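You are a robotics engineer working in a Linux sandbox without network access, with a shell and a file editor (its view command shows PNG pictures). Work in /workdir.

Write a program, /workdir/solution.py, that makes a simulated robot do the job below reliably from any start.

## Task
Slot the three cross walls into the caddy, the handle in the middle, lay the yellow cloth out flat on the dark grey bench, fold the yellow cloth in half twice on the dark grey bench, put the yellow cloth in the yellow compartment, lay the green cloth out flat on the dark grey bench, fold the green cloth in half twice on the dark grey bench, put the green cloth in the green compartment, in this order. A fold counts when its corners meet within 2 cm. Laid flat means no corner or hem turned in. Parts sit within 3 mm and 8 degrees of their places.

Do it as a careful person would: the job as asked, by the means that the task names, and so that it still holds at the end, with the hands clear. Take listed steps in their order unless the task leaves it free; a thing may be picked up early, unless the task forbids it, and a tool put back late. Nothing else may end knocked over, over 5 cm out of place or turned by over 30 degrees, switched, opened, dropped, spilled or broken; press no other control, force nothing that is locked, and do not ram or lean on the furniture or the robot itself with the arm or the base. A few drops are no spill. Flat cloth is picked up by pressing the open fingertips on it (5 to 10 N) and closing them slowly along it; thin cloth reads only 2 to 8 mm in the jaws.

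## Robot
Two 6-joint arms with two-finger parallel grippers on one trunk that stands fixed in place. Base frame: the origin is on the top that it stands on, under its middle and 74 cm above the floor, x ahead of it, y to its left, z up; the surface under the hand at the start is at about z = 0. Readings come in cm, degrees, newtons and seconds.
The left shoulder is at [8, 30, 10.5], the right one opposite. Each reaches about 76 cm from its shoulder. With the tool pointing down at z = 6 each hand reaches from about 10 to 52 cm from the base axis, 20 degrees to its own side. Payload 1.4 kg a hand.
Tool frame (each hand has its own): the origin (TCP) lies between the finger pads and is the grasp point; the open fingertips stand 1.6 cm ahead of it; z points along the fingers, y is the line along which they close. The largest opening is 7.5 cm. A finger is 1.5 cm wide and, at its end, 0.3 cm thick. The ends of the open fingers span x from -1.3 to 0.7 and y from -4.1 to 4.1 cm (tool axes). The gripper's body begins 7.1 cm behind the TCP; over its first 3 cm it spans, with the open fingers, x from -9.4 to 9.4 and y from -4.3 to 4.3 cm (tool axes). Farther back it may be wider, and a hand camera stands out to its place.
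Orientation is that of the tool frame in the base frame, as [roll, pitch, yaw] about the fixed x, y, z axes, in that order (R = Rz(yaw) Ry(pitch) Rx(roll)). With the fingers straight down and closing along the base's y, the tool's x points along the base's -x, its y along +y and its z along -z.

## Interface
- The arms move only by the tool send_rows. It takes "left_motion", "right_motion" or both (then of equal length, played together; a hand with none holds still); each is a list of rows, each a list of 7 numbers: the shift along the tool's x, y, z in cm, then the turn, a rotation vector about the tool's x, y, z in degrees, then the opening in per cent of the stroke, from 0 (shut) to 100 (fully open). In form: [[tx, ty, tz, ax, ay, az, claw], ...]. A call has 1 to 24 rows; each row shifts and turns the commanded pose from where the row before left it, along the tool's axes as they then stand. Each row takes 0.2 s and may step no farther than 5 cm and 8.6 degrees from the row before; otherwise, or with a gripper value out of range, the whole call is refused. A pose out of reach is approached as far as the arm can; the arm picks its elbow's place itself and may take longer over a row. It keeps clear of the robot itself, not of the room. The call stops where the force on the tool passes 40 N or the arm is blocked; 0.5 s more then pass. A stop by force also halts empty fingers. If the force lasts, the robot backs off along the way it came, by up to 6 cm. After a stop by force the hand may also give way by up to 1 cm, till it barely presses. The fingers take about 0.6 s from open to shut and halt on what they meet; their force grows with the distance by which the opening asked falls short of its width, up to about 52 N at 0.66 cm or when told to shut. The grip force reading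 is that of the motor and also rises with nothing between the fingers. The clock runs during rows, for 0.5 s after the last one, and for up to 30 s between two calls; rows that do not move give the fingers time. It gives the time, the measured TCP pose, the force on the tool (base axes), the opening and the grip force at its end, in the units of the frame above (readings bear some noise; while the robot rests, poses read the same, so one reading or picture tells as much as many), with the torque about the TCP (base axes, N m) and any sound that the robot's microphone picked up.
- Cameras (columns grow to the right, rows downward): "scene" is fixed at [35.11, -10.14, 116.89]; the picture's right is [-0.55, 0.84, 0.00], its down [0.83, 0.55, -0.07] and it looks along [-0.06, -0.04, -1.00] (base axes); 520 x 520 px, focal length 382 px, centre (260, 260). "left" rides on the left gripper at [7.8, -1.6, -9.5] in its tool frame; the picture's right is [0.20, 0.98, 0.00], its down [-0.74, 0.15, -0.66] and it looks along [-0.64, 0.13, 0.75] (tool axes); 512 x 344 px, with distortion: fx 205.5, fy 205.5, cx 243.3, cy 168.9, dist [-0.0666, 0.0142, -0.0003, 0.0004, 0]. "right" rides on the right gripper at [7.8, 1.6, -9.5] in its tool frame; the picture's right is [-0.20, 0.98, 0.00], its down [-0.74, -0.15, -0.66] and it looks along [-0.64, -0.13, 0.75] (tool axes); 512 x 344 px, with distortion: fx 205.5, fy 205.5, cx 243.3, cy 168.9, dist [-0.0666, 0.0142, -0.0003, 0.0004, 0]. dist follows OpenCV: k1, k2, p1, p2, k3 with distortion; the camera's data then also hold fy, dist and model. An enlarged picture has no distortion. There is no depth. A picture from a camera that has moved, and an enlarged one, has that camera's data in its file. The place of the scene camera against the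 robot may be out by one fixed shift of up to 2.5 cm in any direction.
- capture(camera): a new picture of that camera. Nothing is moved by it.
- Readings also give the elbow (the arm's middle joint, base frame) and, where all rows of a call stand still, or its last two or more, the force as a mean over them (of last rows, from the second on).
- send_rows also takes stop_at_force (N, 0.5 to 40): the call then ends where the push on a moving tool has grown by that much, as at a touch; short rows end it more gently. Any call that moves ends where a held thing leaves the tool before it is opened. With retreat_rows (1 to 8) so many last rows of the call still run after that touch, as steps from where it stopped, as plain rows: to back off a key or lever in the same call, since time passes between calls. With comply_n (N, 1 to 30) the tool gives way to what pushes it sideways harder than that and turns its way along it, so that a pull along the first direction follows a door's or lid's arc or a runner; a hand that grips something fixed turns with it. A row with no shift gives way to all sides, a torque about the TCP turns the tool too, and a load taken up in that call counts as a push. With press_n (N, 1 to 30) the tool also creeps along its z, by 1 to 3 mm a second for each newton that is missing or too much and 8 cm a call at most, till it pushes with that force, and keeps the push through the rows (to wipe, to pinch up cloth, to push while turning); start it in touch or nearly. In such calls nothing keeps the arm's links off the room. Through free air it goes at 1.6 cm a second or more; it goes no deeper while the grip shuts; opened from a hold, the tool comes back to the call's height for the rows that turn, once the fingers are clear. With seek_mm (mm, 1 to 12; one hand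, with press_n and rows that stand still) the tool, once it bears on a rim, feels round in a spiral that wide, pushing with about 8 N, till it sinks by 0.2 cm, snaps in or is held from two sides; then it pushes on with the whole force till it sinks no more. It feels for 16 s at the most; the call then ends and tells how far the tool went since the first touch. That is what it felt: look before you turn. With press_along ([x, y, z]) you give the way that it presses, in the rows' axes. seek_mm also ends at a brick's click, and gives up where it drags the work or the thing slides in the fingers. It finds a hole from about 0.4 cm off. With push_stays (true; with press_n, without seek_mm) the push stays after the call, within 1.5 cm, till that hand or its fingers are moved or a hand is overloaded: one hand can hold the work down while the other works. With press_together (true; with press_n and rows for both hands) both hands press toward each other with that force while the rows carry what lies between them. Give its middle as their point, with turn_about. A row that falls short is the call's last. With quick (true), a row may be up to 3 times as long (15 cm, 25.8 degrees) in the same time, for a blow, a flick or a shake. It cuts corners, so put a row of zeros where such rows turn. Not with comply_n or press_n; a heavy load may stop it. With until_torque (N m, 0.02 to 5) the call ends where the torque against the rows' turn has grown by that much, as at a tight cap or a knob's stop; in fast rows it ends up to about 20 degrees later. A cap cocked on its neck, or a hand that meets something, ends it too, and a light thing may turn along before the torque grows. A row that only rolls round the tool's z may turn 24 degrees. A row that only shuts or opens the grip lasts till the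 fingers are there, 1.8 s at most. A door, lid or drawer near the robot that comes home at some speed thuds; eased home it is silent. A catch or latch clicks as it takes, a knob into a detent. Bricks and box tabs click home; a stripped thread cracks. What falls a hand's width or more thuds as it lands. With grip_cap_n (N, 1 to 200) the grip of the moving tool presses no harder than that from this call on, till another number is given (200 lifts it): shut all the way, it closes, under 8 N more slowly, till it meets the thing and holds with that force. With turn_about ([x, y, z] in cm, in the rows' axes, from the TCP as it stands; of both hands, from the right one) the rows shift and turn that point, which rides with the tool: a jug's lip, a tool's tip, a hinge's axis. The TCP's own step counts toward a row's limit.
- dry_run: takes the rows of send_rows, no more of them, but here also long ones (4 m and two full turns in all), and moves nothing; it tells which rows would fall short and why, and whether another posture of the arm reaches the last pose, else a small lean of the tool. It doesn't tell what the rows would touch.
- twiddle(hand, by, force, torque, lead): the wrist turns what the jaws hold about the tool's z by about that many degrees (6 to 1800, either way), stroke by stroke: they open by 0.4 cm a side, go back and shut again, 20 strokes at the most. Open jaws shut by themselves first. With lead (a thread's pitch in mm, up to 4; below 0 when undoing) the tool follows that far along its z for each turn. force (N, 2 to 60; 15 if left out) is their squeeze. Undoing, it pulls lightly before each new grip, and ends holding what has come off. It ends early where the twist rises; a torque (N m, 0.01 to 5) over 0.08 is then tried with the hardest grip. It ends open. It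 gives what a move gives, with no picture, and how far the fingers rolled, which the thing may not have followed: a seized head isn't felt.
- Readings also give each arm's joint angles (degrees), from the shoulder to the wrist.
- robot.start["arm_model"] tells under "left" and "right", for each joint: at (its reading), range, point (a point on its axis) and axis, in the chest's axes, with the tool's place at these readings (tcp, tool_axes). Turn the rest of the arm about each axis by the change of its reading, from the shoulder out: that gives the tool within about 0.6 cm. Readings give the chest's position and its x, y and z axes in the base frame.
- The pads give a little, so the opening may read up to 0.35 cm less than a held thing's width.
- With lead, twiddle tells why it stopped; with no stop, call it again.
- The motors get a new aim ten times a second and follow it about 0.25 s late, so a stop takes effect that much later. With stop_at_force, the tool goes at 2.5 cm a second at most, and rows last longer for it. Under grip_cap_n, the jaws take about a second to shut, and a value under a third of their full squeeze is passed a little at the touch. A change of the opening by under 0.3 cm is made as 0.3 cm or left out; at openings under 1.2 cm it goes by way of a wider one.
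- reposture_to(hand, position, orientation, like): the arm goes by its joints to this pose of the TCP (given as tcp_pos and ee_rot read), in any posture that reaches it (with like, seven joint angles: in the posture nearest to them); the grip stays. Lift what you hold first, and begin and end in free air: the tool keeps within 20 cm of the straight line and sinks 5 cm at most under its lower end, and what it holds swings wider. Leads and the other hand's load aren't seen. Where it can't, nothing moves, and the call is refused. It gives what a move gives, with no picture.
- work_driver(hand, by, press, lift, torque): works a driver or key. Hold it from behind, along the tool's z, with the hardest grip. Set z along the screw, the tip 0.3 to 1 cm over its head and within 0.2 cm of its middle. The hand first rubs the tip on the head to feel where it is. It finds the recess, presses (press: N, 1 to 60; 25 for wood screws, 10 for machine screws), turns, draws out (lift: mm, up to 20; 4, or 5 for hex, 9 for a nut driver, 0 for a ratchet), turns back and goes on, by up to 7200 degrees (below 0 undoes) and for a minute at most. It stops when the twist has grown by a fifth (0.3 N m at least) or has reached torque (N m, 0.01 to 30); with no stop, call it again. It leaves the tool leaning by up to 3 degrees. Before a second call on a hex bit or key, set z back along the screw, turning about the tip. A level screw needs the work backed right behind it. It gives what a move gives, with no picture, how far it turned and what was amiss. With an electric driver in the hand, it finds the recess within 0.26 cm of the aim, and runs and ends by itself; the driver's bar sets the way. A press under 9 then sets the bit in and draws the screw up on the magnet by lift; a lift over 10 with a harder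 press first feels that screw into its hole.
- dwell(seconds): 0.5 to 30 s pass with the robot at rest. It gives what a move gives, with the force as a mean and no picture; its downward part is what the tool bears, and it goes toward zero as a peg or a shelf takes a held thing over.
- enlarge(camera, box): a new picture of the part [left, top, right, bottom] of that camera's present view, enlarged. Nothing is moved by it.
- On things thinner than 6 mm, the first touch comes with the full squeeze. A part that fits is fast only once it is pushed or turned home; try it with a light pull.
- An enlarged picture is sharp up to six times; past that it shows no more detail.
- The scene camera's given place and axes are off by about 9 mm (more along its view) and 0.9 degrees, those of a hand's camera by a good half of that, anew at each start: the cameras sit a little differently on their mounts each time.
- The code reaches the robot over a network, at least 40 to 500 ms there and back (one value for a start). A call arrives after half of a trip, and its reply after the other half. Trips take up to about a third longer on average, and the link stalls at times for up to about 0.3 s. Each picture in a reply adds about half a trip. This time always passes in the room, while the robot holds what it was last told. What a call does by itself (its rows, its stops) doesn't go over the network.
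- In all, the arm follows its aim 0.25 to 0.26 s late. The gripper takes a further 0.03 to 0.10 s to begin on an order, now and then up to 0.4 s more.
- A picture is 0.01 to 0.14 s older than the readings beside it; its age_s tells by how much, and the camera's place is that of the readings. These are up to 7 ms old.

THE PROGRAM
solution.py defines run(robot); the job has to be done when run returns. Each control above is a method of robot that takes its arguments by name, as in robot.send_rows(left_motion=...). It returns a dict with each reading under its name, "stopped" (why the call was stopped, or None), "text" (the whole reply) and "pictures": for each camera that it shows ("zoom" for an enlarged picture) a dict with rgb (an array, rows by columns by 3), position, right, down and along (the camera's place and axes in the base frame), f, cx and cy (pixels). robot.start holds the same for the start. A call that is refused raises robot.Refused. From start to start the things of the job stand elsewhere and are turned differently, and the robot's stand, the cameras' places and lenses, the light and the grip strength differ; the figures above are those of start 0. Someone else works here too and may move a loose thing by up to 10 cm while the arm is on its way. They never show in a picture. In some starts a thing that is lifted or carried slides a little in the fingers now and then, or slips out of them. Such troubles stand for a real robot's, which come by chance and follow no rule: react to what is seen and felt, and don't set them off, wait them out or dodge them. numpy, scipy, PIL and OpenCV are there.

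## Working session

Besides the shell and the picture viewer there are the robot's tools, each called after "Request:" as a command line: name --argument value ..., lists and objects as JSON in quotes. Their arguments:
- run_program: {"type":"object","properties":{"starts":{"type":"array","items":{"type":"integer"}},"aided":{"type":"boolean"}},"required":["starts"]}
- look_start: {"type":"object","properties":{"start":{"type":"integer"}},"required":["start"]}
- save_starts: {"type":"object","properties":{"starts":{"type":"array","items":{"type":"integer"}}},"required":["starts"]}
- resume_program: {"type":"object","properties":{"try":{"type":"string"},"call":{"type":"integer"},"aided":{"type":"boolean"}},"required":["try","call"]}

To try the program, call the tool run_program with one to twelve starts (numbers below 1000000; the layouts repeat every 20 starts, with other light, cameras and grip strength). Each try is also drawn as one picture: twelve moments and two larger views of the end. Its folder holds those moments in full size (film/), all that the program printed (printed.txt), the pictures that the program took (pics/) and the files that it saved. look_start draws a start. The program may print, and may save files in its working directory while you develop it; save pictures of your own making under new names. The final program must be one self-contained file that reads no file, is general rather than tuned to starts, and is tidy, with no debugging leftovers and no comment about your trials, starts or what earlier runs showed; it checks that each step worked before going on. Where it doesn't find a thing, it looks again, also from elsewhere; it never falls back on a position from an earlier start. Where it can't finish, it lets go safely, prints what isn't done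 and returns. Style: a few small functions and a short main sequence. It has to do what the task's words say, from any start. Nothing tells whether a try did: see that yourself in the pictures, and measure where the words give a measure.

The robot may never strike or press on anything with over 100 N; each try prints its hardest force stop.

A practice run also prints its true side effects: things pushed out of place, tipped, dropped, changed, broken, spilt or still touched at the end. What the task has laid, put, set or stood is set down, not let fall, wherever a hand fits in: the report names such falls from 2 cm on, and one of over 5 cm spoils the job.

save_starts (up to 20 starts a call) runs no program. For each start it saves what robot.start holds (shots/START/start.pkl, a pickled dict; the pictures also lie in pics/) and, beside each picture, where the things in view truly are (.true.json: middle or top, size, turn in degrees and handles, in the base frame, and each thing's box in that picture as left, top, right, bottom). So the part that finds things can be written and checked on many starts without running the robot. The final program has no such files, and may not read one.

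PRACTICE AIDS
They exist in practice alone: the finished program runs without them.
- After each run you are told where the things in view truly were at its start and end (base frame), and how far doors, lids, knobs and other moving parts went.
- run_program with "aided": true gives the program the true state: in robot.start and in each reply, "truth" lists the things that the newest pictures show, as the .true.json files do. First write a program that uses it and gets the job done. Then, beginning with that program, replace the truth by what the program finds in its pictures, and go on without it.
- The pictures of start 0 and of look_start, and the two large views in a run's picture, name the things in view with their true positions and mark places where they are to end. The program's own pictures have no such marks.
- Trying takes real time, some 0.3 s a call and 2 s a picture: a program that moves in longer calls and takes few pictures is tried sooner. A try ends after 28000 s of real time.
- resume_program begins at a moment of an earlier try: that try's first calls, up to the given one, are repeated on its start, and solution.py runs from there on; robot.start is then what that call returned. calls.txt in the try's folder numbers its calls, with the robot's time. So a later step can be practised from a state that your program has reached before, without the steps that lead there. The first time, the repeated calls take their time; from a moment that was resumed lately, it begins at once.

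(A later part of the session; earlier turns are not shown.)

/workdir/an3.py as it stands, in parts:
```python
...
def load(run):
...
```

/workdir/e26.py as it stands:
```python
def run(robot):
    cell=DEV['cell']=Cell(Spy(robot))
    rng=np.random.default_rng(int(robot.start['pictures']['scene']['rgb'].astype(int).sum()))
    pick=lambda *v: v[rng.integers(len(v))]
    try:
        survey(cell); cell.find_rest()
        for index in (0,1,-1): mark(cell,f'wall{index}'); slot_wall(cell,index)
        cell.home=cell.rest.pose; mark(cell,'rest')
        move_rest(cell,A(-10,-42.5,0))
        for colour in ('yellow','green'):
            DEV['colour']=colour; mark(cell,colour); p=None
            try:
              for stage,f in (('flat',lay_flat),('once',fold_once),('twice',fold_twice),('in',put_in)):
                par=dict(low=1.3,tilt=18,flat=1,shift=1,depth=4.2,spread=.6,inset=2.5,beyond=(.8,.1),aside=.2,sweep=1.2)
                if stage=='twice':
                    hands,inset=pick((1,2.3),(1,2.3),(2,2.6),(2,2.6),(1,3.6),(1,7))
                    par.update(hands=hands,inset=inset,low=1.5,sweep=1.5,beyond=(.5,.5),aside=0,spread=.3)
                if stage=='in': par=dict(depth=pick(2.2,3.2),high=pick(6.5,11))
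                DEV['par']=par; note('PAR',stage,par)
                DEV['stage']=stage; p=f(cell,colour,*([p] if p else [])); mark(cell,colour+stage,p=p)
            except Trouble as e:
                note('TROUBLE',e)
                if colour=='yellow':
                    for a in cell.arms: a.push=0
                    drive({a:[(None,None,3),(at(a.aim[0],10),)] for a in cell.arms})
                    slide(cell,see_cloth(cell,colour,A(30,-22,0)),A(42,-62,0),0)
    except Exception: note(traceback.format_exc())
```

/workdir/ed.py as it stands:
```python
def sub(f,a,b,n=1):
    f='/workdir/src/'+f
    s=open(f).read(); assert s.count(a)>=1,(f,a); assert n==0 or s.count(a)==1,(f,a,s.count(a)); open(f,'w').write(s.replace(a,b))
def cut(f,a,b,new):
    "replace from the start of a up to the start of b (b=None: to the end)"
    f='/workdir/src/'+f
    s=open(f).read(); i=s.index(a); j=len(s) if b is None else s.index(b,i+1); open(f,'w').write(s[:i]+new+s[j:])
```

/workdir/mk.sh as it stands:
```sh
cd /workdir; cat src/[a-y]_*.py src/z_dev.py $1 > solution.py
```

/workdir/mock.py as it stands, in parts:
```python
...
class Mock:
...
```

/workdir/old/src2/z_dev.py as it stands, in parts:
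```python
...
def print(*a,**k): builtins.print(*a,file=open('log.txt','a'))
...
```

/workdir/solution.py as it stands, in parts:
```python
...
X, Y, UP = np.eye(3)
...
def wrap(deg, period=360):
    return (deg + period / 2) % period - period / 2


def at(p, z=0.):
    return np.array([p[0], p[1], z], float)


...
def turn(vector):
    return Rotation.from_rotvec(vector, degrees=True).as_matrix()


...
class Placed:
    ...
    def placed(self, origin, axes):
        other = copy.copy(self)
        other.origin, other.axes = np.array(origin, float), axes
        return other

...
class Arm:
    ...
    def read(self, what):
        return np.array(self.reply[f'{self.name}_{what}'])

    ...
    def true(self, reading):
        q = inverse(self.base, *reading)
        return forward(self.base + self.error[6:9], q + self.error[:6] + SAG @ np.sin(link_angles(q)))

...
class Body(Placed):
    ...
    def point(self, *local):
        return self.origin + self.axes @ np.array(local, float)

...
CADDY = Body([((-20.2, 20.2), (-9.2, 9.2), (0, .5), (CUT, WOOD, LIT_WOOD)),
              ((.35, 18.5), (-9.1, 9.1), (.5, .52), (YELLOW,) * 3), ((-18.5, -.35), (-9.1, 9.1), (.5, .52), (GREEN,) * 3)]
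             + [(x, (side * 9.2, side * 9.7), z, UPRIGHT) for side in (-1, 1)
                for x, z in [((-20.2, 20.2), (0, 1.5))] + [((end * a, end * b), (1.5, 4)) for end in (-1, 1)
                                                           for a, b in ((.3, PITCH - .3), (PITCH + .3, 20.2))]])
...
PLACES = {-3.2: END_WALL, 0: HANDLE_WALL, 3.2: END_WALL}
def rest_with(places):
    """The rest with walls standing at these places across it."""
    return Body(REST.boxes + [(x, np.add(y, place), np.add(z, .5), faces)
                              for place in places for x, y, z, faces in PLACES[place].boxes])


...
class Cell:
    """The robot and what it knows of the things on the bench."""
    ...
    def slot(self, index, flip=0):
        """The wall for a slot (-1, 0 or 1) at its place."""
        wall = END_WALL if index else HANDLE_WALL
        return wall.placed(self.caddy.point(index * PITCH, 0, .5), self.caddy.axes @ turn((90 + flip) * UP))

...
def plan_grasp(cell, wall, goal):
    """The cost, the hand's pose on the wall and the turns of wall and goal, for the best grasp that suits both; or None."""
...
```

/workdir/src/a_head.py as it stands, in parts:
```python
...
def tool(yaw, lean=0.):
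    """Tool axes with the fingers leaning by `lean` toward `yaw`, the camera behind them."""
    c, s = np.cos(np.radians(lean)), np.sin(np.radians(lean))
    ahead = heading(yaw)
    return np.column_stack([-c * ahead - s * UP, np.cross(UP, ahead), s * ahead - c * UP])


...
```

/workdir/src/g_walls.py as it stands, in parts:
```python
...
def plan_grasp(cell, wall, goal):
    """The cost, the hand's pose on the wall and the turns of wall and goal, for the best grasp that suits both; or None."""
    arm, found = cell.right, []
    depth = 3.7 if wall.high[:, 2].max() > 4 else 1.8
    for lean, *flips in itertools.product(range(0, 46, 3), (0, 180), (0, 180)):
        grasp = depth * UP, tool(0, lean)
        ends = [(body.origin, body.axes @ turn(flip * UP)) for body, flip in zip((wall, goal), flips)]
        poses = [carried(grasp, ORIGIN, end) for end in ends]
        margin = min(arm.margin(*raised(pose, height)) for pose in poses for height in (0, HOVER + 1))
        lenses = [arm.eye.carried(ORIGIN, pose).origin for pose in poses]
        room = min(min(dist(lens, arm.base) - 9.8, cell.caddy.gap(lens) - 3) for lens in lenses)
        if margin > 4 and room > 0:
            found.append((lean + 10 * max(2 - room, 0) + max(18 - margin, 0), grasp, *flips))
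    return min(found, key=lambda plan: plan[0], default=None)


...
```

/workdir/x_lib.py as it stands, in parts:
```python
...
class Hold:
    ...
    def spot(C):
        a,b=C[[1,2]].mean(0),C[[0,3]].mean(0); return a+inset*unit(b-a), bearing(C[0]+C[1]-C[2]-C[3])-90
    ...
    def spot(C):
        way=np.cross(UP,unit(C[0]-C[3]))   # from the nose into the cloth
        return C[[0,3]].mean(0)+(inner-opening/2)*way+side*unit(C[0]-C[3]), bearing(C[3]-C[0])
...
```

```bash
cd /workdir && cat src/h_cloth.py
```

```text
# ---------------------------------------------------------------- seeing the cloths

SIDE, CELL = 28.2, .2
DIAGONALS = np.array([[1, 1, 0], [-1, 1, 0], [-1, -1, 0], [1, -1, 0.]])


class Patch(Placed):
    """A cloth's outline, with the rectangle round it, whose x lies within 45 degrees of `toward`."""

    def __init__(self, points, toward):
        self.points, self.area = points, len(points) * CELL ** 2
        middle, _, angle = cv2.minAreaRect(np.float32(points[:, :2]))
        self.angle = toward + wrap(angle - toward, 90)
        self.origin, self.axes = at(middle), turn(self.angle * UP)
        local = (points - self.origin) @ self.axes
        self.size = np.ptp(local, axis=0)[:2] + CELL
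        reach = local @ DIAGONALS.T
        self.corners = np.array([points[r > r.max() - CELL].mean(0) for r in reach.T]) + CELL / 2 * DIAGONALS @ self.axes.T


def cloth_patch(cell, view, colour, toward):
    """The largest patch of this colour on the bench, or None."""
    grid = ground_grid((-25, -102), (62, 2), CELL, .15)
    mask = view.sample(grid, tints(view)[colour]) > .5
    for body in (cell.caddy, cell.rest):
        mask &= ~within((grid - body.origin) @ body.axes, *(body.high.max(0)[:2] + 1.2)).astype(bool)
    labels, count = ndimage.label(ndimage.binary_opening(mask, iterations=2))
    sizes = np.bincount(labels.ravel(), minlength=2)[1:]
    if sizes.max() * CELL ** 2 < 40:
        return None
    return Patch(at([0, 0], -.15) + grid[ndimage.binary_fill_holes(labels == 1 + sizes.argmax())], toward)


def see_cloth(cell, colour, expected, toward=0.):
    """The cloth from above, with the arms out of the way of the place where it is expected."""
    for _ in range(3):
        if expected[1] < -42:
            cell.stand_aside(right=35, radius=36)
        else:
            cell.stand_aside()
        around = expected + 24 * DIAGONALS
        view = cell.overhead(None if expected[1] < -42 else around)
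        patch = cloth_patch(cell, view, colour, toward) or cloth_patch(cell, cell.overhead(), colour, toward)
        if patch is None:
            expected = at([30, -85 - expected[1]])
        elif (patch.origin[1] < -42) == (expected[1] < -42):
            note(f'  see {colour} at {patch.origin[:2]} {patch.angle:.1f} size {patch.size} area {patch.area:.0f} {true_cloth(cell, colour, patch)}')  # dev
            keep_patch(view, patch)  # dev
            return patch
        else:
            expected = patch.origin
    raise Trouble(f'the {colour} cloth was not found')


def sight_hem(cell, view, colour, corner, outward, inward, inset, doubt=2.5):
    """The point of the hem at `inset` from this corner, as a hand's picture shows it; if it does not, as expected."""
    expected = corner + inset * inward
    grid = ground_grid(np.minimum(corner, expected) - doubt - 1, np.maximum(corner, expected) + doubt + 1, .1, .2)
    labels, _ = ndimage.label(ndimage.binary_opening(view.sample(grid, tints(view)[colour]) > .5))
    points = grid[labels == 1 + np.argmax(np.bincount(labels.ravel(), minlength=2)[1:])] * [1, 1, 0]
    if len(points) < 100:
        return expected
    reach = points @ unit(outward - inward)
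    tip = points[reach > reach.max() - .15].mean(0)
    band = points[abs((points - tip) @ inward - inset) < .5]
    found = tip + inset * inward + max((band - tip) @ outward, default=9) * outward
    ring = np.array([p + .5 * heading(a) for p in (tip, found) for a in range(0, 360, 45)])
    hidden = any((body.cast(view.origin, ring - view.origin)[0] < 1).any() for body in (cell.caddy, *cell.screens()))
    im = view.rgb.copy(); [cv2.circle(im, tuple(int(x) for x in view.pixels(p + .2 * UP)), 3, (255, 0, 255), 1) for p in (tip, found)]; keep_image(im, 's')  # dev
    note(f'   hem {(found - expected)[:2]} hidden {hidden}')  # dev
    return expected if hidden or dist(found, expected) > doubt or not view.holds(view.pixels(ring)).all() else found


# ---------------------------------------------------------------- handling the cloths

PRESS, DEPTH, HELD = 8., 4.2, .1


def least_lean(arm, stops):
    """The least lean at which the hand reaches all stops (point, yaw), or None."""
    return next((lean for lean in range(5, 31) if all(arm.margin(p, tool(yaw, lean)) > 4 for p, yaw in stops)), 30)


def bear(arms, force):
    """Let the hands, which touch the bench, bear straight down with this force."""
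    rows = {arm: [] for arm in arms}
    for arm in arms:
        for arm.push in np.linspace(arm.push, force, 5)[1:]:
            rows[arm] += arm.rows([(*arm.aim, arm.opening)])
    send(rows)


def press(spots):
    """Bring open fingertips down on the bench at a pose for each arm, till both fingers of each hand bear."""
    drive({arm: [raised(pose, 1.5)] for arm, pose in spots.items()}, step=2)
    settle(*spots, within=.15, tries=2)
    drive({arm: [pose] for arm, pose in spots.items()}, step=.5)
    for arm in spots: log(arm, 'touch')  # dev
    bear(spots, PRESS)
    rolls, last = dict.fromkeys(spots, 1.2), dict.fromkeys(spots, 0.)
    for _ in range(6):
        plans = {}
        for arm in spots:
            (tip, axes), axis = arm.aim, unit(np.cross(UP, arm.aim[1][:, 1]))
            moment, lack = arm.read('moment') @ axis, PRESS - arm.read('wrist_force')[2]
            log(arm, f'level {moment:.2f} push {arm.push:.1f}')  # dev
            roll = np.sign(moment) * (abs(moment) > .016 * arm.opening and rolls[arm] > .4)
            rolls[arm] /= 2 if roll * last[arm] < 0 else 1
            if roll or lack > 2.5:
                arm.push = min(arm.push + np.clip(lack / 3, 0, 1.5), 1.6 * PRESS)
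                plans[arm], last[arm] = [(tip - .03 * UP, turn(roll * rolls[arm] * axis) @ axes)], roll or last[arm]
        if not plans:
            break
        drive(plans)


def pinch(spots, way, opening):
    """Pin the cloth with one finger of each hand, and sweep its edge up with the other, which comes along `way`."""
    press(spots)
    shut = {arm: (tip + (opening / 2 - .05) * way, axes) for arm, (tip, axes) in spots.items()}
    try:
        drive({arm: [(at(pose[0], arm.aim[0][2]), None, 1.3)] for arm, pose in shut.items()}, grip=.35)
    except Slipped:
        pass
    for arm in spots:
        arm.opening = 0
    for _ in range(2):
        with contextlib.suppress(Slipped):
            send({arm: [[0] * 7] for arm in spots})
            break
    for arm in spots: log(arm, 'pinched')  # dev
    held = {arm: (at(arm.pose[0], tip[2]), axes) for arm, (tip, axes) in spots.items()}
    bear(spots, 0)
    return held


def haul(plans, **how):
    """Move hands that hold cloth; layers that settle in the fingers stop the robot, which then goes on."""
    for _ in range(4):
        try:
            drive(plans, **how)
            plans = dict.fromkeys(plans, [])
        except Slipped:
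            arm, stops = next(iter(plans.items()))
            nearest = int(np.argmin([np.linalg.norm(stop[0] - arm.aim[0]) for stop in stops]))
            plans = {arm: stops[nearest:] for arm, stops in plans.items()}
        if min(arm.width for arm in plans) < HELD:
            break
        if not any(plans.values()):
            return
    raise Slipped('the cloth is not in the fingers')


def fold_place(cell):
    return at([cell.right.base[0] + 24.7, cell.caddy.origin[1] - 14 - SIDE / 2])


def trail(patch, grip, path):
    """How far a cloth turns that is drawn along `path` by the point `grip`, given from its middle."""
    turned = 0.
    for step in np.diff(path, axis=0):
        turned += np.degrees(np.cross(turn(turned * UP) @ grip, step)[2] / (patch.size @ patch.size / 14 + grip @ grip))
    return turned


def slide(cell, patch, goal, angle):
    """Draw the cloth to the goal by a fingertip, pressed on where that turns it to `angle` on the way."""
    arm, way, found = cell.right, unit(goal - patch.origin), []
    for x, y, quarter in itertools.product(np.linspace(-11, 11, 23), np.linspace(-11, 11, 23), (-90, 0, 90)):
        grip, by = patch.axes @ [x, y, 0], wrap(angle - patch.angle, 90) + quarter
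        path = np.linspace(patch.origin + grip, goal + turn(by * UP) @ grip, 10)
        if grip @ way > 3 and abs(by) < 60 and all(19 < dist(p, arm.base) < 58 for p in path):
            found.append((abs(trail(patch, grip, path) - by) + abs(by) / 5 - grip @ way, len(found), path, by))
    if not found:
        raise Trouble('the cloth is out of reach')
    _, _, path, by = min(found)
    note(f' slide {patch.origin} -> {goal} by {by:.0f} cost {min(found)[0]:.0f} path {path[0]} {path[-1]}')  # dev
    yaw = bearing(path.mean(0) - arm.base)
    poses = [arm.reaching(p, arm.attitude(p, tool(yaw + turned))) for p, turned in zip(path, np.linspace(-by / 2, by / 2, 10))]
    arm.move(*arm.route(*raised(poses[0], 2), 9, 0))
    arm.move(poses[0], step=.8)
    bear([arm], 4)
    log(arm, 'on')  # dev
    arm.move(*poses[1:], step=1.8)
    log(arm, 'slid')  # dev
    bear([arm], 0)
    arm.move((at(arm.pose[0], 6),), step=2)


def lay_flat(cell, colour):
    """Bring the cloth, flat and square, to where both hands reach it."""
    goal, expected = fold_place(cell), at([25, -62])
    for _ in range(5):
        patch = see_cloth(cell, colour, expected)
        if dist(patch.origin, goal) < 1.5 and -4 < patch.angle < 8:
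            return patch
        expected = goal if patch.origin[0] > goal[0] - 6 else at([goal[0], patch.origin[1] + 4])
        (slide if dist(patch.origin, goal) > 6 else swivel)(cell, patch, expected, 2)
    raise Trouble(f'the {colour} cloth could not be laid flat')


def swivel(cell, patch, goal, angle):
    """Turn a cloth to this angle and bring it to the goal, under two pressed fingertips."""
    arm, by = cell.right, angle - patch.angle
    yaw = patch.angle + 90 * (patch.size[0] > 1.4 * patch.size[1])
    yaw += 180 * round((bearing(patch.origin - arm.base) - by / 2 - yaw) / 180)
    arm.move(*arm.route(patch.origin + 3 * UP, tool(yaw), 9, STROKE))
    press({arm: (patch.origin + .1 * UP, tool(yaw))})
    (start, axes), more = arm.aim, by * 1.04
    arm.move((at([(start[0] + goal[0]) / 2, min(start[1], goal[1])], start[2]), turn(.8 * more * UP) @ axes),
             (at(goal, start[2]), turn(more * UP) @ axes), step=1.2, spin=3)
    log(arm, f'swivelled {by:.0f}')  # dev
    bear([arm], 0)
    arm.move((goal + 6 * UP,), step=2)


def arc(start, end, part):
    """The pose of a hand at this part of its way over from one pose to another."""
    run = end[0] - start[0]
    point = start[0] + run * (1 - np.cos(np.pi * part)) / 2 + .42 * np.linalg.norm(run) * np.sin(np.pi * part) * UP
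    return point, turn(part * turn_of(end[1] @ start[1].T)) @ start[1]


def iron(hems, way, height):
    """Sweep a finger of each hand out to a pose on the hem, low enough to unroll it, and press it flat."""
    def stops(*steps):
        return {arm: [(tip + along * way + z * UP, turn(-5 * np.cross(UP, way)) @ axes, 3) for along, z in steps] for arm, (tip, axes) in hems.items()}

    drive(stops((-1.5, height), (.2, height)), step=.7)
    tr('swept', DEV['F'], hems, True)  # dev
    drive(stops((.8, .6), (.8, .3)), step=.3)
    bear(hems, PRESS)
    send({arm: [arm.row(inverse(arm.base, *arm.command))] * 5 for arm in hems})
    bear(hems, 0)
    drive(stops((.8, 4.5)), step=1.5)
    tr('ironed', DEV['F'], hems, True)  # dev


def fold(cell, colour, patch, stances):
    """Take the far hem, carry it over and lay it on the near one. A stance is an inset, a yaw and a first and last lean."""
    par = DEV['par']; depth = par['depth']
    way, opening, arms = -patch.axes[:, 0], depth + .7, list(stances)
    inward = {arm: -arm.side * patch.axes[:, 1] for arm in arms}
    far, near = dict(zip(cell.arms, patch.corners[[0, 3]])), dict(zip(cell.arms, patch.corners[[1, 2]]))
    axes, last = ({arm: tool(patch.angle + stance[1], stance[k]) for arm, stance in stances.items()} for k in (2, 3))
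    insets = {arm: stances[arm][0] * inward[arm] for arm in arms}

    def hem(arm, corner, outward, doubt=2.5):
        return sight_hem(cell, look(arm), colour, corner, outward, inward[arm], stances[arm][0], doubt)

    drive({arm: arm.route(*arm.reaching(far[arm] - 2.5 * inward[arm] + 8 * UP, arm.attitude(far[arm], axes[arm])), 10, opening) for arm in arms})
    drive({arm: [arm.reaching(far[arm] + insets[arm] - 1.3 * inward[arm] + 5.5 * UP, arm.attitude(far[arm], axes[arm]))] for arm in arms})
    starts = {arm: hem(arm, far[arm], -way) + stances[arm][2] / 90 * UP for arm in arms}
    F = DEV['F'] = (patch.origin, patch.angle); tr('before', F); note('  stances', list(stances.values()))  # dev
    held = pinch({arm: (starts[arm] + (depth - opening / 2) * way, axes[arm]) for arm in arms}, way, opening)
    tr('pinched', F, arms, True)  # dev

    def landing(hems):
        ends = {arm: hems[arm] - (depth + .1 - par['beyond'][arm is cell.right]) * way + (.3 if arm is cell.left else 0) * UP - par['aside'] * np.cross(UP, way) for arm in arms}
        if len(arms) > 1:
            spread = (dist(*ends.values()) - dist(*[pose[0] for pose in held.values()]) - par['spread']) / 2
            ends = {arm: end + spread * inward[arm] for arm, end in ends.items()}
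        return {arm: (end, turn(par['tilt'] * np.cross(UP, way)) @ last[arm]) for arm, end in ends.items()}

    def above(ends, *steps):
        return {arm: [(tip + along * way + z * UP, axes) for along, z in steps] for arm, (tip, axes) in ends.items()}

    hems = {arm: near[arm] - way + insets[arm] for arm in arms}
    ends = landing(hems)
    haul({arm: [arc(held[arm], ends[arm], part) for part in (.14, .28, .4, .5)] for arm in arms}, step=1.4)
    hems = {arm: hem(arm, hems[arm] - insets[arm], way, 6) for arm in arms}
    tr('mid', F, arms, True)  # dev
    haul(above(landing(hems), *(((-7, 6.5), (-4.5, 4)) if par['flat'] else ((-6, 8), (-3, 6)))), step=1.2)
    hems = {arm: hem(arm, hems[arm] - insets[arm], way) for arm in arms}
    ends = landing(hems)
    tr('over', F)  # dev
    haul(above(ends, (-2, 1 + par['low']) if par['flat'] else (-.8, 3.5), (0, par['low'])), step=1.)
    tr('down', F, arms, True)  # dev
    drive({arm: [(tip + par['shift'] * way + (max(par['low'], 1.1) + par['tilt'] / 60) * UP, None, 3)] for arm, (tip, _) in ends.items()}, grip=.8)
    tr('opened', F, arms, True)  # dev
    ends = {arm: (tip + (depth + .1 - par['beyond'][arm is cell.right]) * way, last[arm]) for arm, (tip, _) in ends.items()}
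    if par['inset'] > 3:
        iron(ends, way, 1.5)
        drive(above({arm: (tip - insets[arm] + 1.3 * inward[arm], axes) for arm, (tip, axes) in ends.items()}, (-7, 4.5), (-7, 1.5)), step=1.5)
    iron({arm: (tip - insets[arm] + 1.3 * inward[arm], axes) for arm, (tip, axes) in ends.items()}, way, par['sweep'])
    drive({arm: [(tip - 10 * way - 3 * inward[arm] + 11 * UP,)] for arm, (tip, _) in ends.items()}, step=2.5)
    patch = see_cloth(cell, colour, patch.origin)
    tr('done', F)  # dev
    return patch


def fold_once(cell, colour, patch):
    lean = least_lean(cell.left, [(patch.corners[0] + patch.axes @ [-1.5, -1.3, 2], patch.angle - 90)])
    return fold(cell, colour, patch, {cell.left: (2.5, -90, lean + 2, 10), cell.right: (2.5, -90, 5, 5)})


def fold_twice(cell, colour, patch):
    place = at([cell.right.base[0] + 26, cell.caddy.origin[1] - 22.5])
    for _ in range(3):
        swivel(cell, patch, place, 90 * (patch.size[1] > patch.size[0]))
        patch = see_cloth(cell, colour, place)
        if abs(patch.angle) < 8 and dist(patch.origin, place) < 2:
            break
    par = DEV['par']
    return fold(cell, colour, patch, {cell.left: (1.8, -90, 33, 33), cell.right: (2.6, 90, 33, 33)} if par['hands'] == 2 else {cell.right: (par['inset'], 90, 5, 5)})


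def put_in(cell, colour, patch):
    """Turn the cloth's fold toward its compartment, and draw it in by that over the side of the caddy."""
    arm, middle = cell.right, cell.caddy.point((1 if colour == 'yellow' else -1) * PITCH / 2, 0, 0)
    yaw = wrap(bearing(cell.caddy.axes[:, 0]), 180)
    way = heading(yaw + 90)
    place = np.maximum(middle - 22.5 * way, [arm.base[0] + 12.5, -99, 0])
    swivel(cell, patch, place, yaw + 90)
    patch = see_cloth(cell, colour, place, yaw + 90)
    par = DEV['par']; DEPTH = par['depth']; back, opening = -patch.axes[:, 0], DEPTH + 1.3
    spot = patch.corners[[0, 3]].mean(0) + (DEPTH - opening / 2) * back + .1 * UP, tool(patch.angle - 90)
    arm.move(*arm.route(*raised(spot, 3), 10, opening))
    F = DEV['F'] = (patch.origin, patch.angle); tr('before', F)  # dev
    tip, axes = pinch({arm: spot}, back, opening)[arm]
    tr('pinched', F, [arm])  # dev
    haul({arm: [(tip + 2 * UP, axes), *[(middle + along * way + height * UP, turn(-tilt * heading(yaw)) @ tool(yaw))
                                        for along, height, tilt in ((-14, par['high'], 10), (-5, par['high'], 10), (0, 4 + (par['high'] - 6.5) / 2, 5), (4.4, 2.3, 0))]]}, step=1.2, spin=4)
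    tr('laid', (middle, yaw + 90), [arm])  # dev
    arm.move((middle + 5.1 * way + 3 * UP, None, 3), grip=.8)
    arm.move((arm.aim[0] + 9 * UP,), step=1.5)
    cell.stand_aside(); keep_image(cell.overhead(cell.caddy.corners()).rgb, 'e'); tr('done', (middle, yaw + 90))  # dev
```

```bash
cd /workdir && cat src/z_dev.py mockc.py
```

```text
import time, pickle, builtins, traceback
np.set_printoptions(precision=2, suppress=True, linewidth=200)
T0=time.time(); DEV={'n':0,'truth':{},'t':0,'calls':0}
def note(*a): builtins.print(*a,file=open('log.txt','a'))
def A(*v): return np.array(v,float)
class Spy:
    def __init__(s,robot): s.r=robot; s.start=robot.start; s.Refused=robot.Refused; s.see(robot.start)
    def see(s,r):
        if r.get('truth') is not None and r.get('pictures'):
            DEV['truth']=r['truth']
            for t in r['truth']:
                if t['name'] in ('cloth caddy','wall rest'):
                    now=np.r_[t['centre'][:2],t['yaw']]; old=DEV.setdefault(t['name'],now)
                    if dist(now,old)>.45 or abs(wrap(now[2]-old[2]))>1.5: note('   SHIFT',t['name'],old,now,'call',DEV['calls']); DEV[t['name']]=now
        DEV['t']=r.get('t',DEV['t'])
    def __getattr__(s,k):
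        def f(**kw):
            DEV['calls']+=1
            r=getattr(s.r,k)(**kw); s.see(r)
            if r.get('stopped'): note('   STOP',DEV['calls'],str(r['stopped'])[:150])
            if 'out of reach' in r.get('text',''): note('   TEXT',DEV['calls'],[l[:500] for l in r['text'].split('\n') if 'reach' in l])
            return r
        return f
def log(a,what=''):
    p,R=a.pose
    note(f"  {what} {a.name[0]} t={DEV['t']} c={DEV['calls']} real={time.time()-T0:.0f} tip={p} d={p-a.aim[0]} dR={turn_of(R@a.aim[1].T).round(1)} F={a.read('wrist_force')} w={a.width}")
def things(name): return [t for t in DEV['truth'] if t['name']==name]
def true_wall(cell,goal):
    W=things('end wall')+things('handle wall'); C=things('cloth caddy')
    if not W or not C: return None
    w=min(W,key=lambda t:dist(t['centre'],goal.origin)); c=C[0]; R=turn(wrap(c['yaw']-90,180)*UP)
    d=(A(*w['centre'])-at(c['centre']))@R; d[0]=wrap(d[0],PITCH); d[2]-=.5+w['size'][2]/2
    return f"{d} yaw {wrap(w['yaw']-c['yaw'],180):.0f} tilt {w['tilt']} z {w['foot_top_z']} caddy {c['centre'][:2]} {c['yaw']}"
def keep_image(im,tag=''):
    DEV['n']+=1; cv2.imwrite(f"k{DEV['n']:03d}_{DEV['calls']}{tag}.jpg",np.ascontiguousarray(im[...,::-1]))
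def keep(v,bodies,others=()):
    im=v.rgb.copy()
    for b in bodies:
        for u in outline(v,b,list(others),.4)[1]:
            x,y=u.round().astype(int); im[y,x]=(255,0,255)
    keep_image(im)
def safe(f,*a,**k):
    try: return f(*a,**k)
    except Trouble as e: note('   TROUBLE',e)
def true_cloth(cell,colour,patch=None):
    T=things(colour+' cloth'); C=things('cloth caddy') or [DEV.get('cad')]
    if not T: return 'unseen'
    c=DEV['cad']=C[0]; t=T[0]
    P=np.array([carried((A(*p),np.eye(3)),(at(c['centre']),turn(wrap(c['yaw']-90,180)*UP)),cell.caddy.pose)[0] for p in t['own_corners']])
    D=sorted(np.linalg.norm(a-b) for a,b in itertools.combinations(P,2))
    s=f"TRUE open {t['lies_open']} top {t['top_z']} d {A(*D).round(1)} corners {' '.join(str(p.round(1)) for p in P)}"
    if patch is not None and D[0]>20: s+=f" err {A(*[min(dist(p,q) for p in P) for q in patch.corners]).round(1)}"
    return s
def keep_patch(v,patch):
    g=ground_grid(patch.origin-22,patch.origin+22,.11)[::-1,::-1]; im=v.sample(g)
    for c in patch.corners: cv2.circle(im,tuple(int(x) for x in ((g[0,0]-c)[1::-1]/.11)),3,(255,0,255),1)
    keep_image(im,'c')
class _P(pickle.Pickler):
    def persistent_id(s,o):
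        if isinstance(o,type) and globals().get(o.__name__) is o: return o.__name__
        if isinstance(o,Spy): return 'ROBOT'
def _new(c): return c.__new__(c)
class _P2(_P):
    def reducer_override(s,o):
        if not isinstance(o,type) and globals().get(type(o).__name__) is type(o): return (object.__new__,(type(o),),o.__dict__)
        return NotImplemented
def mark(cell,name,**extra):
    note(f"## {name} call {DEV['calls']+DEV.get('base',0)} t={DEV['t']}")
    with open(f'cp_{name}.pkl','wb') as f: _P2(f).dump((cell,extra,DEV['calls']+DEV.get('base',0),DEV.get('cad')))
def restore(robot,run,name):
    spy=Spy(robot)
    class U(pickle.Unpickler):
        def persistent_load(s,k): return spy if k=='ROBOT' else globals()[k]
    import glob
    cell,extra,DEV['base'],DEV['cad']=U(open(f'/workdir/runs/{run}/cp_{name}.pkl','rb')).load()
    for a in cell.arms: a.__dict__.setdefault('push',0.)
    DEV["cell"]=cell; return cell,extra
def true_corners(cell,colour):
    T=things(colour+' cloth'); C=things('cloth caddy') or [DEV.get('cad')]
    if not T: return None
    c=DEV['cad']=C[0]
    return np.array([carried((A(*p),np.eye(3)),(at(c['centre']),turn(wrap(c['yaw']-90,180)*UP)),cell.caddy.pose)[0] for p in T[0]['own_corners']])
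def zoom(arm,tag):
    p=arm.pose[0]; keep_image(look(arm,np.array([p+A(x,y,z) for x in (-7,7) for y in (-4,4) for z in (-3,3)])).rgb,tag)
def tr(tag,frame,arms=(),close=False):
    import json
    cell=DEV['cell']; colour=DEV['colour']
    for a in arms:
        if close and len(arms)>1: zoom(a,tag[:2]+a.name[0])
        else: keep_image(look(a).rgb,tag[:2]+a.name[0])
    if not things(colour+' cloth'): cell.overhead()
    P=true_corners(cell,colour)
    if P is None: return note('  ',tag,'unseen')
    T=turn(frame[1]*UP); P=(P-at(frame[0]))@T
    D=sorted(np.linalg.norm(a-b) for a,b in itertools.combinations(P,2))
    note(f"   {tag:8s} w {A(*[a.width for a in cell.arms])} d {A(*D).round(1)} P {' '.join(str(p.round(1)) for p in P)}")
    d=dict(tag=tag,stage=DEV.get('stage'),colour=colour,par=DEV.get('par'),n=DEV['n'],P=P,tips=[(a.pose[0]-at(frame[0]))@T for a in cell.arms],w=[a.width for a in cell.arms],top=things(colour+' cloth')[0]['top_z'])
    open('rec.jsonl','a').write(json.dumps(d,default=lambda o:np.round(o,2).tolist())+'\n')
def resume(robot,runs):
    import glob,re
    t=robot.start['t']; c=[]
    for r in runs:
        for f in glob.glob(f'/workdir/runs/{r}_start*/log.txt'):
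            for m in re.finditer(r'^## (\S+) call (\d+) t=(\S+)',open(f).read(),re.M): c.append((abs(float(m[3])-t),f.split('/')[-2],m[1]))
    _,run,name=min(c); note('resumed',run,name,t,_)
    cell,extra=restore(robot,run,name); DEV['colour']='green' if 'green' in name else 'yellow'
    return cell,extra,run,name
# whole pipeline offline, with a made-up cloth
import sys,pickle,os,numpy as np
from mock import Mock
def go(n,show):
    g={}; exec(open('/workdir/solution.py').read(),g); os.chdir('/workdir'); m=Mock(n)
    os.makedirs('/tmp/mock',exist_ok=True); os.chdir('/tmp/mock'); os.system('rm -f *')
    fit0=g['fit']
    g['fit']=lambda v,b,w,o=(),**k: fit0(v,b,w,o,**k) if v.size[0]==v.size[1] else (b,.5)
    g['Arm'].width=property(lambda a: float(a.read('gripper_width')) if a.read('gripper_width')>.25 else type('W',(float,),{'__lt__':lambda s,o:o>.3,'__gt__':lambda s,o:True})(.4))
    g['solve_errors']=lambda arms,s,c:(c,[1]*6)
    S={}
    def see(cell,colour,expected,toward=0.):
        cell.stand_aside(); st=g['DEV']['stage']; k=S[colour,st]=S.get((colour,st),0)+1
        s,off={'flat':((28,28),0),'once':((14,28),-7),'twice':((28,14),0) if k==1 else ((14,14),-7),'in':((14,14),0)}[st]
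        if st=='flat': expected=g['fold_place'](cell)
        return g['Patch'](g['ground_grid']((-s[0]/2,-s[1]/2),(s[0]/2,s[1]/2),.2).reshape(-1,3)@g['turn']([0,0,-ANG])+expected+[off,0,0],toward)
    g['see_cloth']=see; g['sight_hem']=lambda cell,v,c,corner,o,i,s,d=0:corner+i*s; g['tr']=lambda *a:None
    if SKIP: g['slot_wall']=lambda cell,i:(cell.slotted.append(i),cell.waiting.pop(),setattr(cell,'rest',g['rest_with'](cell.waiting).placed(*cell.rest.pose)))
    g['run'](m); L=[l for l in open('log.txt') if l.startswith(('##','== move','Trou','  File')) or 'Error' in l or 'Trouble' in l]; print(n,''.join(L)[-show:])
ANG=float(os.environ.get('ANG',0)); SKIP=int(os.environ.get('SKIP',1))
for n in sys.argv[2:]: go(int(n),int(sys.argv[1]))
```

```bash
cd /workdir && cat mock.py && cat > t28.py <<'E'
import sys,pickle,os,json,numpy as np
from mock import Mock
g={}; exec(open('/workdir/solution.py').read(),g)
globals().update({k:v for k,v in g.items() if not k.startswith('__')})
for n in range(20):
    m=Mock(n); cell=Cell(m)
    T=json.load(open(f'/workdir/shots/{n}/pics/000_scene.true.json'))
    T=T if isinstance(T,list) else T['things']
    c=[t for t in T if t['name']=='cloth caddy'][0]; r=[t for t in T if t['name']=='wall rest'][0]
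    cell.caddy=CADDY.placed(at(c['centre']),turn(wrap(c['yaw']-90,180)*UP))
    out=[]
    rest=rest_with([-3.2,0,3.2]).placed(at(r['centre']),turn((r['yaw']-90)*UP))
    cell.rest=rest
    for index,place in ((0,0),(1,-3.2),(1,3.2),(-1,-3.2),(-1,3.2)):
        p=plan_grasp(cell,PLACES[place].placed(rest.point(0,place,.5),rest.axes),cell.slot(index))
        out.append('  -  ' if p is None else f"{p[0]:.0f}/{np.degrees(np.arcsin(p[1][1][0,2])):.0f}")
    print(n,c['centre'][:2],r['centre'][:2],r['yaw'],out)
E
python3 t28.py
```

```text
import sys, pickle, json, numpy as np, runpy, copy
from scipy.spatial.transform import Rotation as Rot
class Mock:
    class Refused(Exception): pass
    def __init__(s,n):
        s.start=pickle.load(open(f'shots/{n}/start.pkl','rb')); s.start['truth']=json.load(open(f'shots/{n}/pics/000_scene.true.json'))['things']
        s.r=dict(s.start); s.n=0
    def _rep(s): s.r=dict(s.r); s.r['text']=''; return s.r
    def reposture_to(s,hand,position,orientation,**k):
        s.r=dict(s.r); s.r[hand+'_tcp_pos']=position; s.r[hand+'_ee_rot']=orientation; return s._rep()
    def send_rows(s,left_motion=None,right_motion=None,**k):
        s.r=dict(s.r); json.dumps([left_motion,right_motion,k])
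        if left_motion and right_motion: assert len(left_motion)==len(right_motion)
        for h,m in (('left',left_motion),('right',right_motion)):
            if not m: continue
            assert 1<=len(m)<=24
            p=np.array(s.r[h+'_tcp_pos']); R=Rot.from_euler('xyz',s.r[h+'_ee_rot'],degrees=True)
            for r in m:
                assert np.linalg.norm(r[:3])<=5 and np.linalg.norm(r[3:6])<=8.6, r
                p=p+R.apply(r[:3]); R=R*Rot.from_rotvec(r[3:6],degrees=True)
            s.r[h+'_tcp_pos']=p.tolist(); s.r[h+'_ee_rot']=R.as_euler('xyz',degrees=True).tolist(); s.r[h+'_gripper_width']=max(.2,m[-1][6]*.075)
        s.r['t']=round(s.r['t']+.2*len(left_motion or right_motion)+.8,1)
        return s._rep()
    def capture(s,camera): return s.enlarge(camera,None,camera)
    def dry_run(s,**k): return s._rep()
    def dwell(s,seconds): return s._rep()
    def enlarge(s,camera,box,key='zoom'):
        r=dict(s._rep()); r['pictures']={key:s.start['pictures'][camera]}; return r
if __name__=='__main__':
    import os; g={}; exec(open('solution.py').read(),g); m=Mock(int(sys.argv[1]))
    os.makedirs('/tmp/mock',exist_ok=True); os.chdir('/tmp/mock'); os.system('rm -f *')
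    fit0=g['fit']
    g['fit']=lambda v,b,w,o=(),**k: fit0(v,b,w,o,**k) if v.size[0]==v.size[1] else (b,.5)
    g['Arm'].width=property(lambda a: float(a.read('gripper_width')) if a.read('gripper_width')>.25 else type('W',(float,),{'__lt__':lambda s,o:True,'__gt__':lambda s,o:True})(.4))
    g['solve_errors']=lambda arms,s,c:(c,[1]*6)
    g['run'](m); print(open('log.txt').read()[-int(sys.argv[2]) if len(sys.argv)>2 else -1500:])
0 [31.0, 5.5] [28.1, -15.3] 75.0 ['16/15', '59/45', '63/42', '5/3', '5/3']
1 [31.0, 5.5] [20.5, -15.6] 65.0 ['17/15', '60/42', '  -  ', '5/3', '5/3']
2 [26.0, 5.5] [31.1, -23.4] 67.0 ['13/12', '32/30', '32/30', '5/3', '5/3']
3 [31.0, 5.5] [27.4, -16.2] 72.0 ['16/15', '58/45', '60/42', '5/3', '5/3']
4 [26.0, 5.5] [23.1, -24.0] 127.0 ['  -  ', '  -  ', '  -  ', '6/0', '  -  ']
5 [26.0, 5.5] [30.7, -18.9] 127.0 ['13/12', '33/30', '33/30', '5/3', '5/3']
6 [26.0, 5.5] [26.8, -19.7] 75.0 ['13/12', '33/30', '33/30', '5/3', '5/3']
7 [26.0, 5.5] [25.5, -15.1] 125.0 ['13/12', '33/30', '33/30', '5/3', '5/3']
8 [26.0, 5.5] [21.5, -15.0] 113.0 ['13/12', '49/30', '33/30', '5/3', '5/3']
9 [26.0, 5.5] [23.4, -14.6] 94.0 ['13/12', '33/30', '33/30', '5/3', '5/3']
10 [26.0, 5.5] [29.7, -19.9] 84.0 ['13/12', '33/30', '33/30', '5/3', '5/3']
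11 [31.0, 5.5] [31.6, -17.5] 86.0 ['16/15', '59/45', '59/45', '5/3', '5/3']
12 [26.0, 5.5] [29.8, -25.2] 113.0 ['13/12', '33/30', '33/30', '5/3', '5/3']
13 [31.0, 5.5] [29.0, -16.1] 119.0 ['16/15', '58/45', '58/45', '5/3', '5/3']
14 [26.0, 5.5] [26.2, -16.1] 118.0 ['13/12', '33/30', '33/30', '5/3', '5/3']
15 [31.0, 5.5] [33.3, -16.8] 99.0 ['16/15', '59/45', '59/45', '5/3', '5/3']
16 [31.0, 5.5] [34.1, -14.7] 72.0 ['16/15', '59/45', '  -  ', '5/3', '5/3']
17 [31.0, 5.5] [24.7, -14.3] 86.0 ['16/15', '59/45', '59/45', '5/3', '5/3']
18 [26.0, 5.5] [25.2, -13.7] 98.0 ['13/12', '33/30', '33/30', '5/3', '5/3']
19 [26.0, 5.5] [29.1, -21.5] 57.0 ['13/12', '33/30', '33/30', '5/3', '5/3']
```

```bash
cd /workdir && mkdir -p old/src9 && cp src/* old/src9/ && PYTHONPATH=. python3 - <<'E'
from ed import *
sub('g_walls.py',"""    depth = 3.7 if wall.high[:, 2].max() > 4 else 1.8
    for lean, *flips in itertools.product(range(0, 46, 3), (0, 180), (0, 180)):
        grasp = depth * UP, tool(0, lean)
""","""    spots = [(0, 0, 3.7), (2, 0, 3.7)] if wall.high[:, 2].max() > 4 else [(0, 0, 1.8)]
    for spot, lean, *flips in itertools.product(spots, range(0, 46, 3), (0, 180), (0, 180)):
        grasp = np.array(spot), tool(0, lean)
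""")
sub('g_walls.py',"found.append((lean + 10 * max(2 - room, 0)","found.append((lean + 30 * spot[0] + 10 * max(2 - room, 0)")
E
sed -i 's/A(-10,-42.5,0)/A(-10,-40.7,0)/' e26.py && bash mk.sh e26.py && python3 t28.py | sed -n 5p && SKIP=0 timeout 550 python3 mockc.py 330 4 0 7 19
```

```text
4 [26.0, 5.5] [23.1, -24.0] 127.0 ['86/6', '  -  ', '  -  ', '6/0', '  -  ']
4 -44.86   0.75] [-0.    0.   17.53]
## yellow call 156 t=205.0
## yellowflat call 157 t=210.0
## yellowonce call 191 t=261.0
## yellowtwice call 249 t=366.0
## yellowin call 289 t=443.2
## green call 289 t=443.2
## greenflat call 290 t=445.0
## greenonce call 324 t=496.0
## greentwice call 375 t=587.6
## greenin call 415 t=665.6

0 -44.86   0.75] [-0.    0.   17.53]
## yellow call 149 t=197.8
## yellowflat call 150 t=202.8
## yellowonce call 184 t=253.4
## yellowtwice call 242 t=358.6
## yellowin call 282 t=436.0
## green call 282 t=436.0
## greenflat call 283 t=437.8
## greenonce call 317 t=488.4
## greentwice call 375 t=594.0
## greenin call 415 t=671.8

7 -44.86   0.75] [-0.    0.   17.53]
## yellow call 146 t=189.0
## yellowflat call 147 t=194.0
## yellowonce call 181 t=244.6
## yellowtwice call 239 t=349.8
## yellowin call 279 t=427.4
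## green call 279 t=427.4
## greenflat call 280 t=429.2
## greenonce call 314 t=479.8
## greentwice call 368 t=572.0
## greenin call 408 t=651.2

19 -44.86   0.75] [-0.    0.   17.53]
## yellow call 152 t=208.0
## yellowflat call 153 t=213.0
## yellowonce call 187 t=264.0
## yellowtwice call 245 t=369.0
## yellowin call 285 t=446.4
## green call 285 t=446.4
## greenflat call 286 t=448.2
## greenonce call 320 t=499.2
## greentwice call 378 t=604.2
## greenin call 418 t=681.8
```

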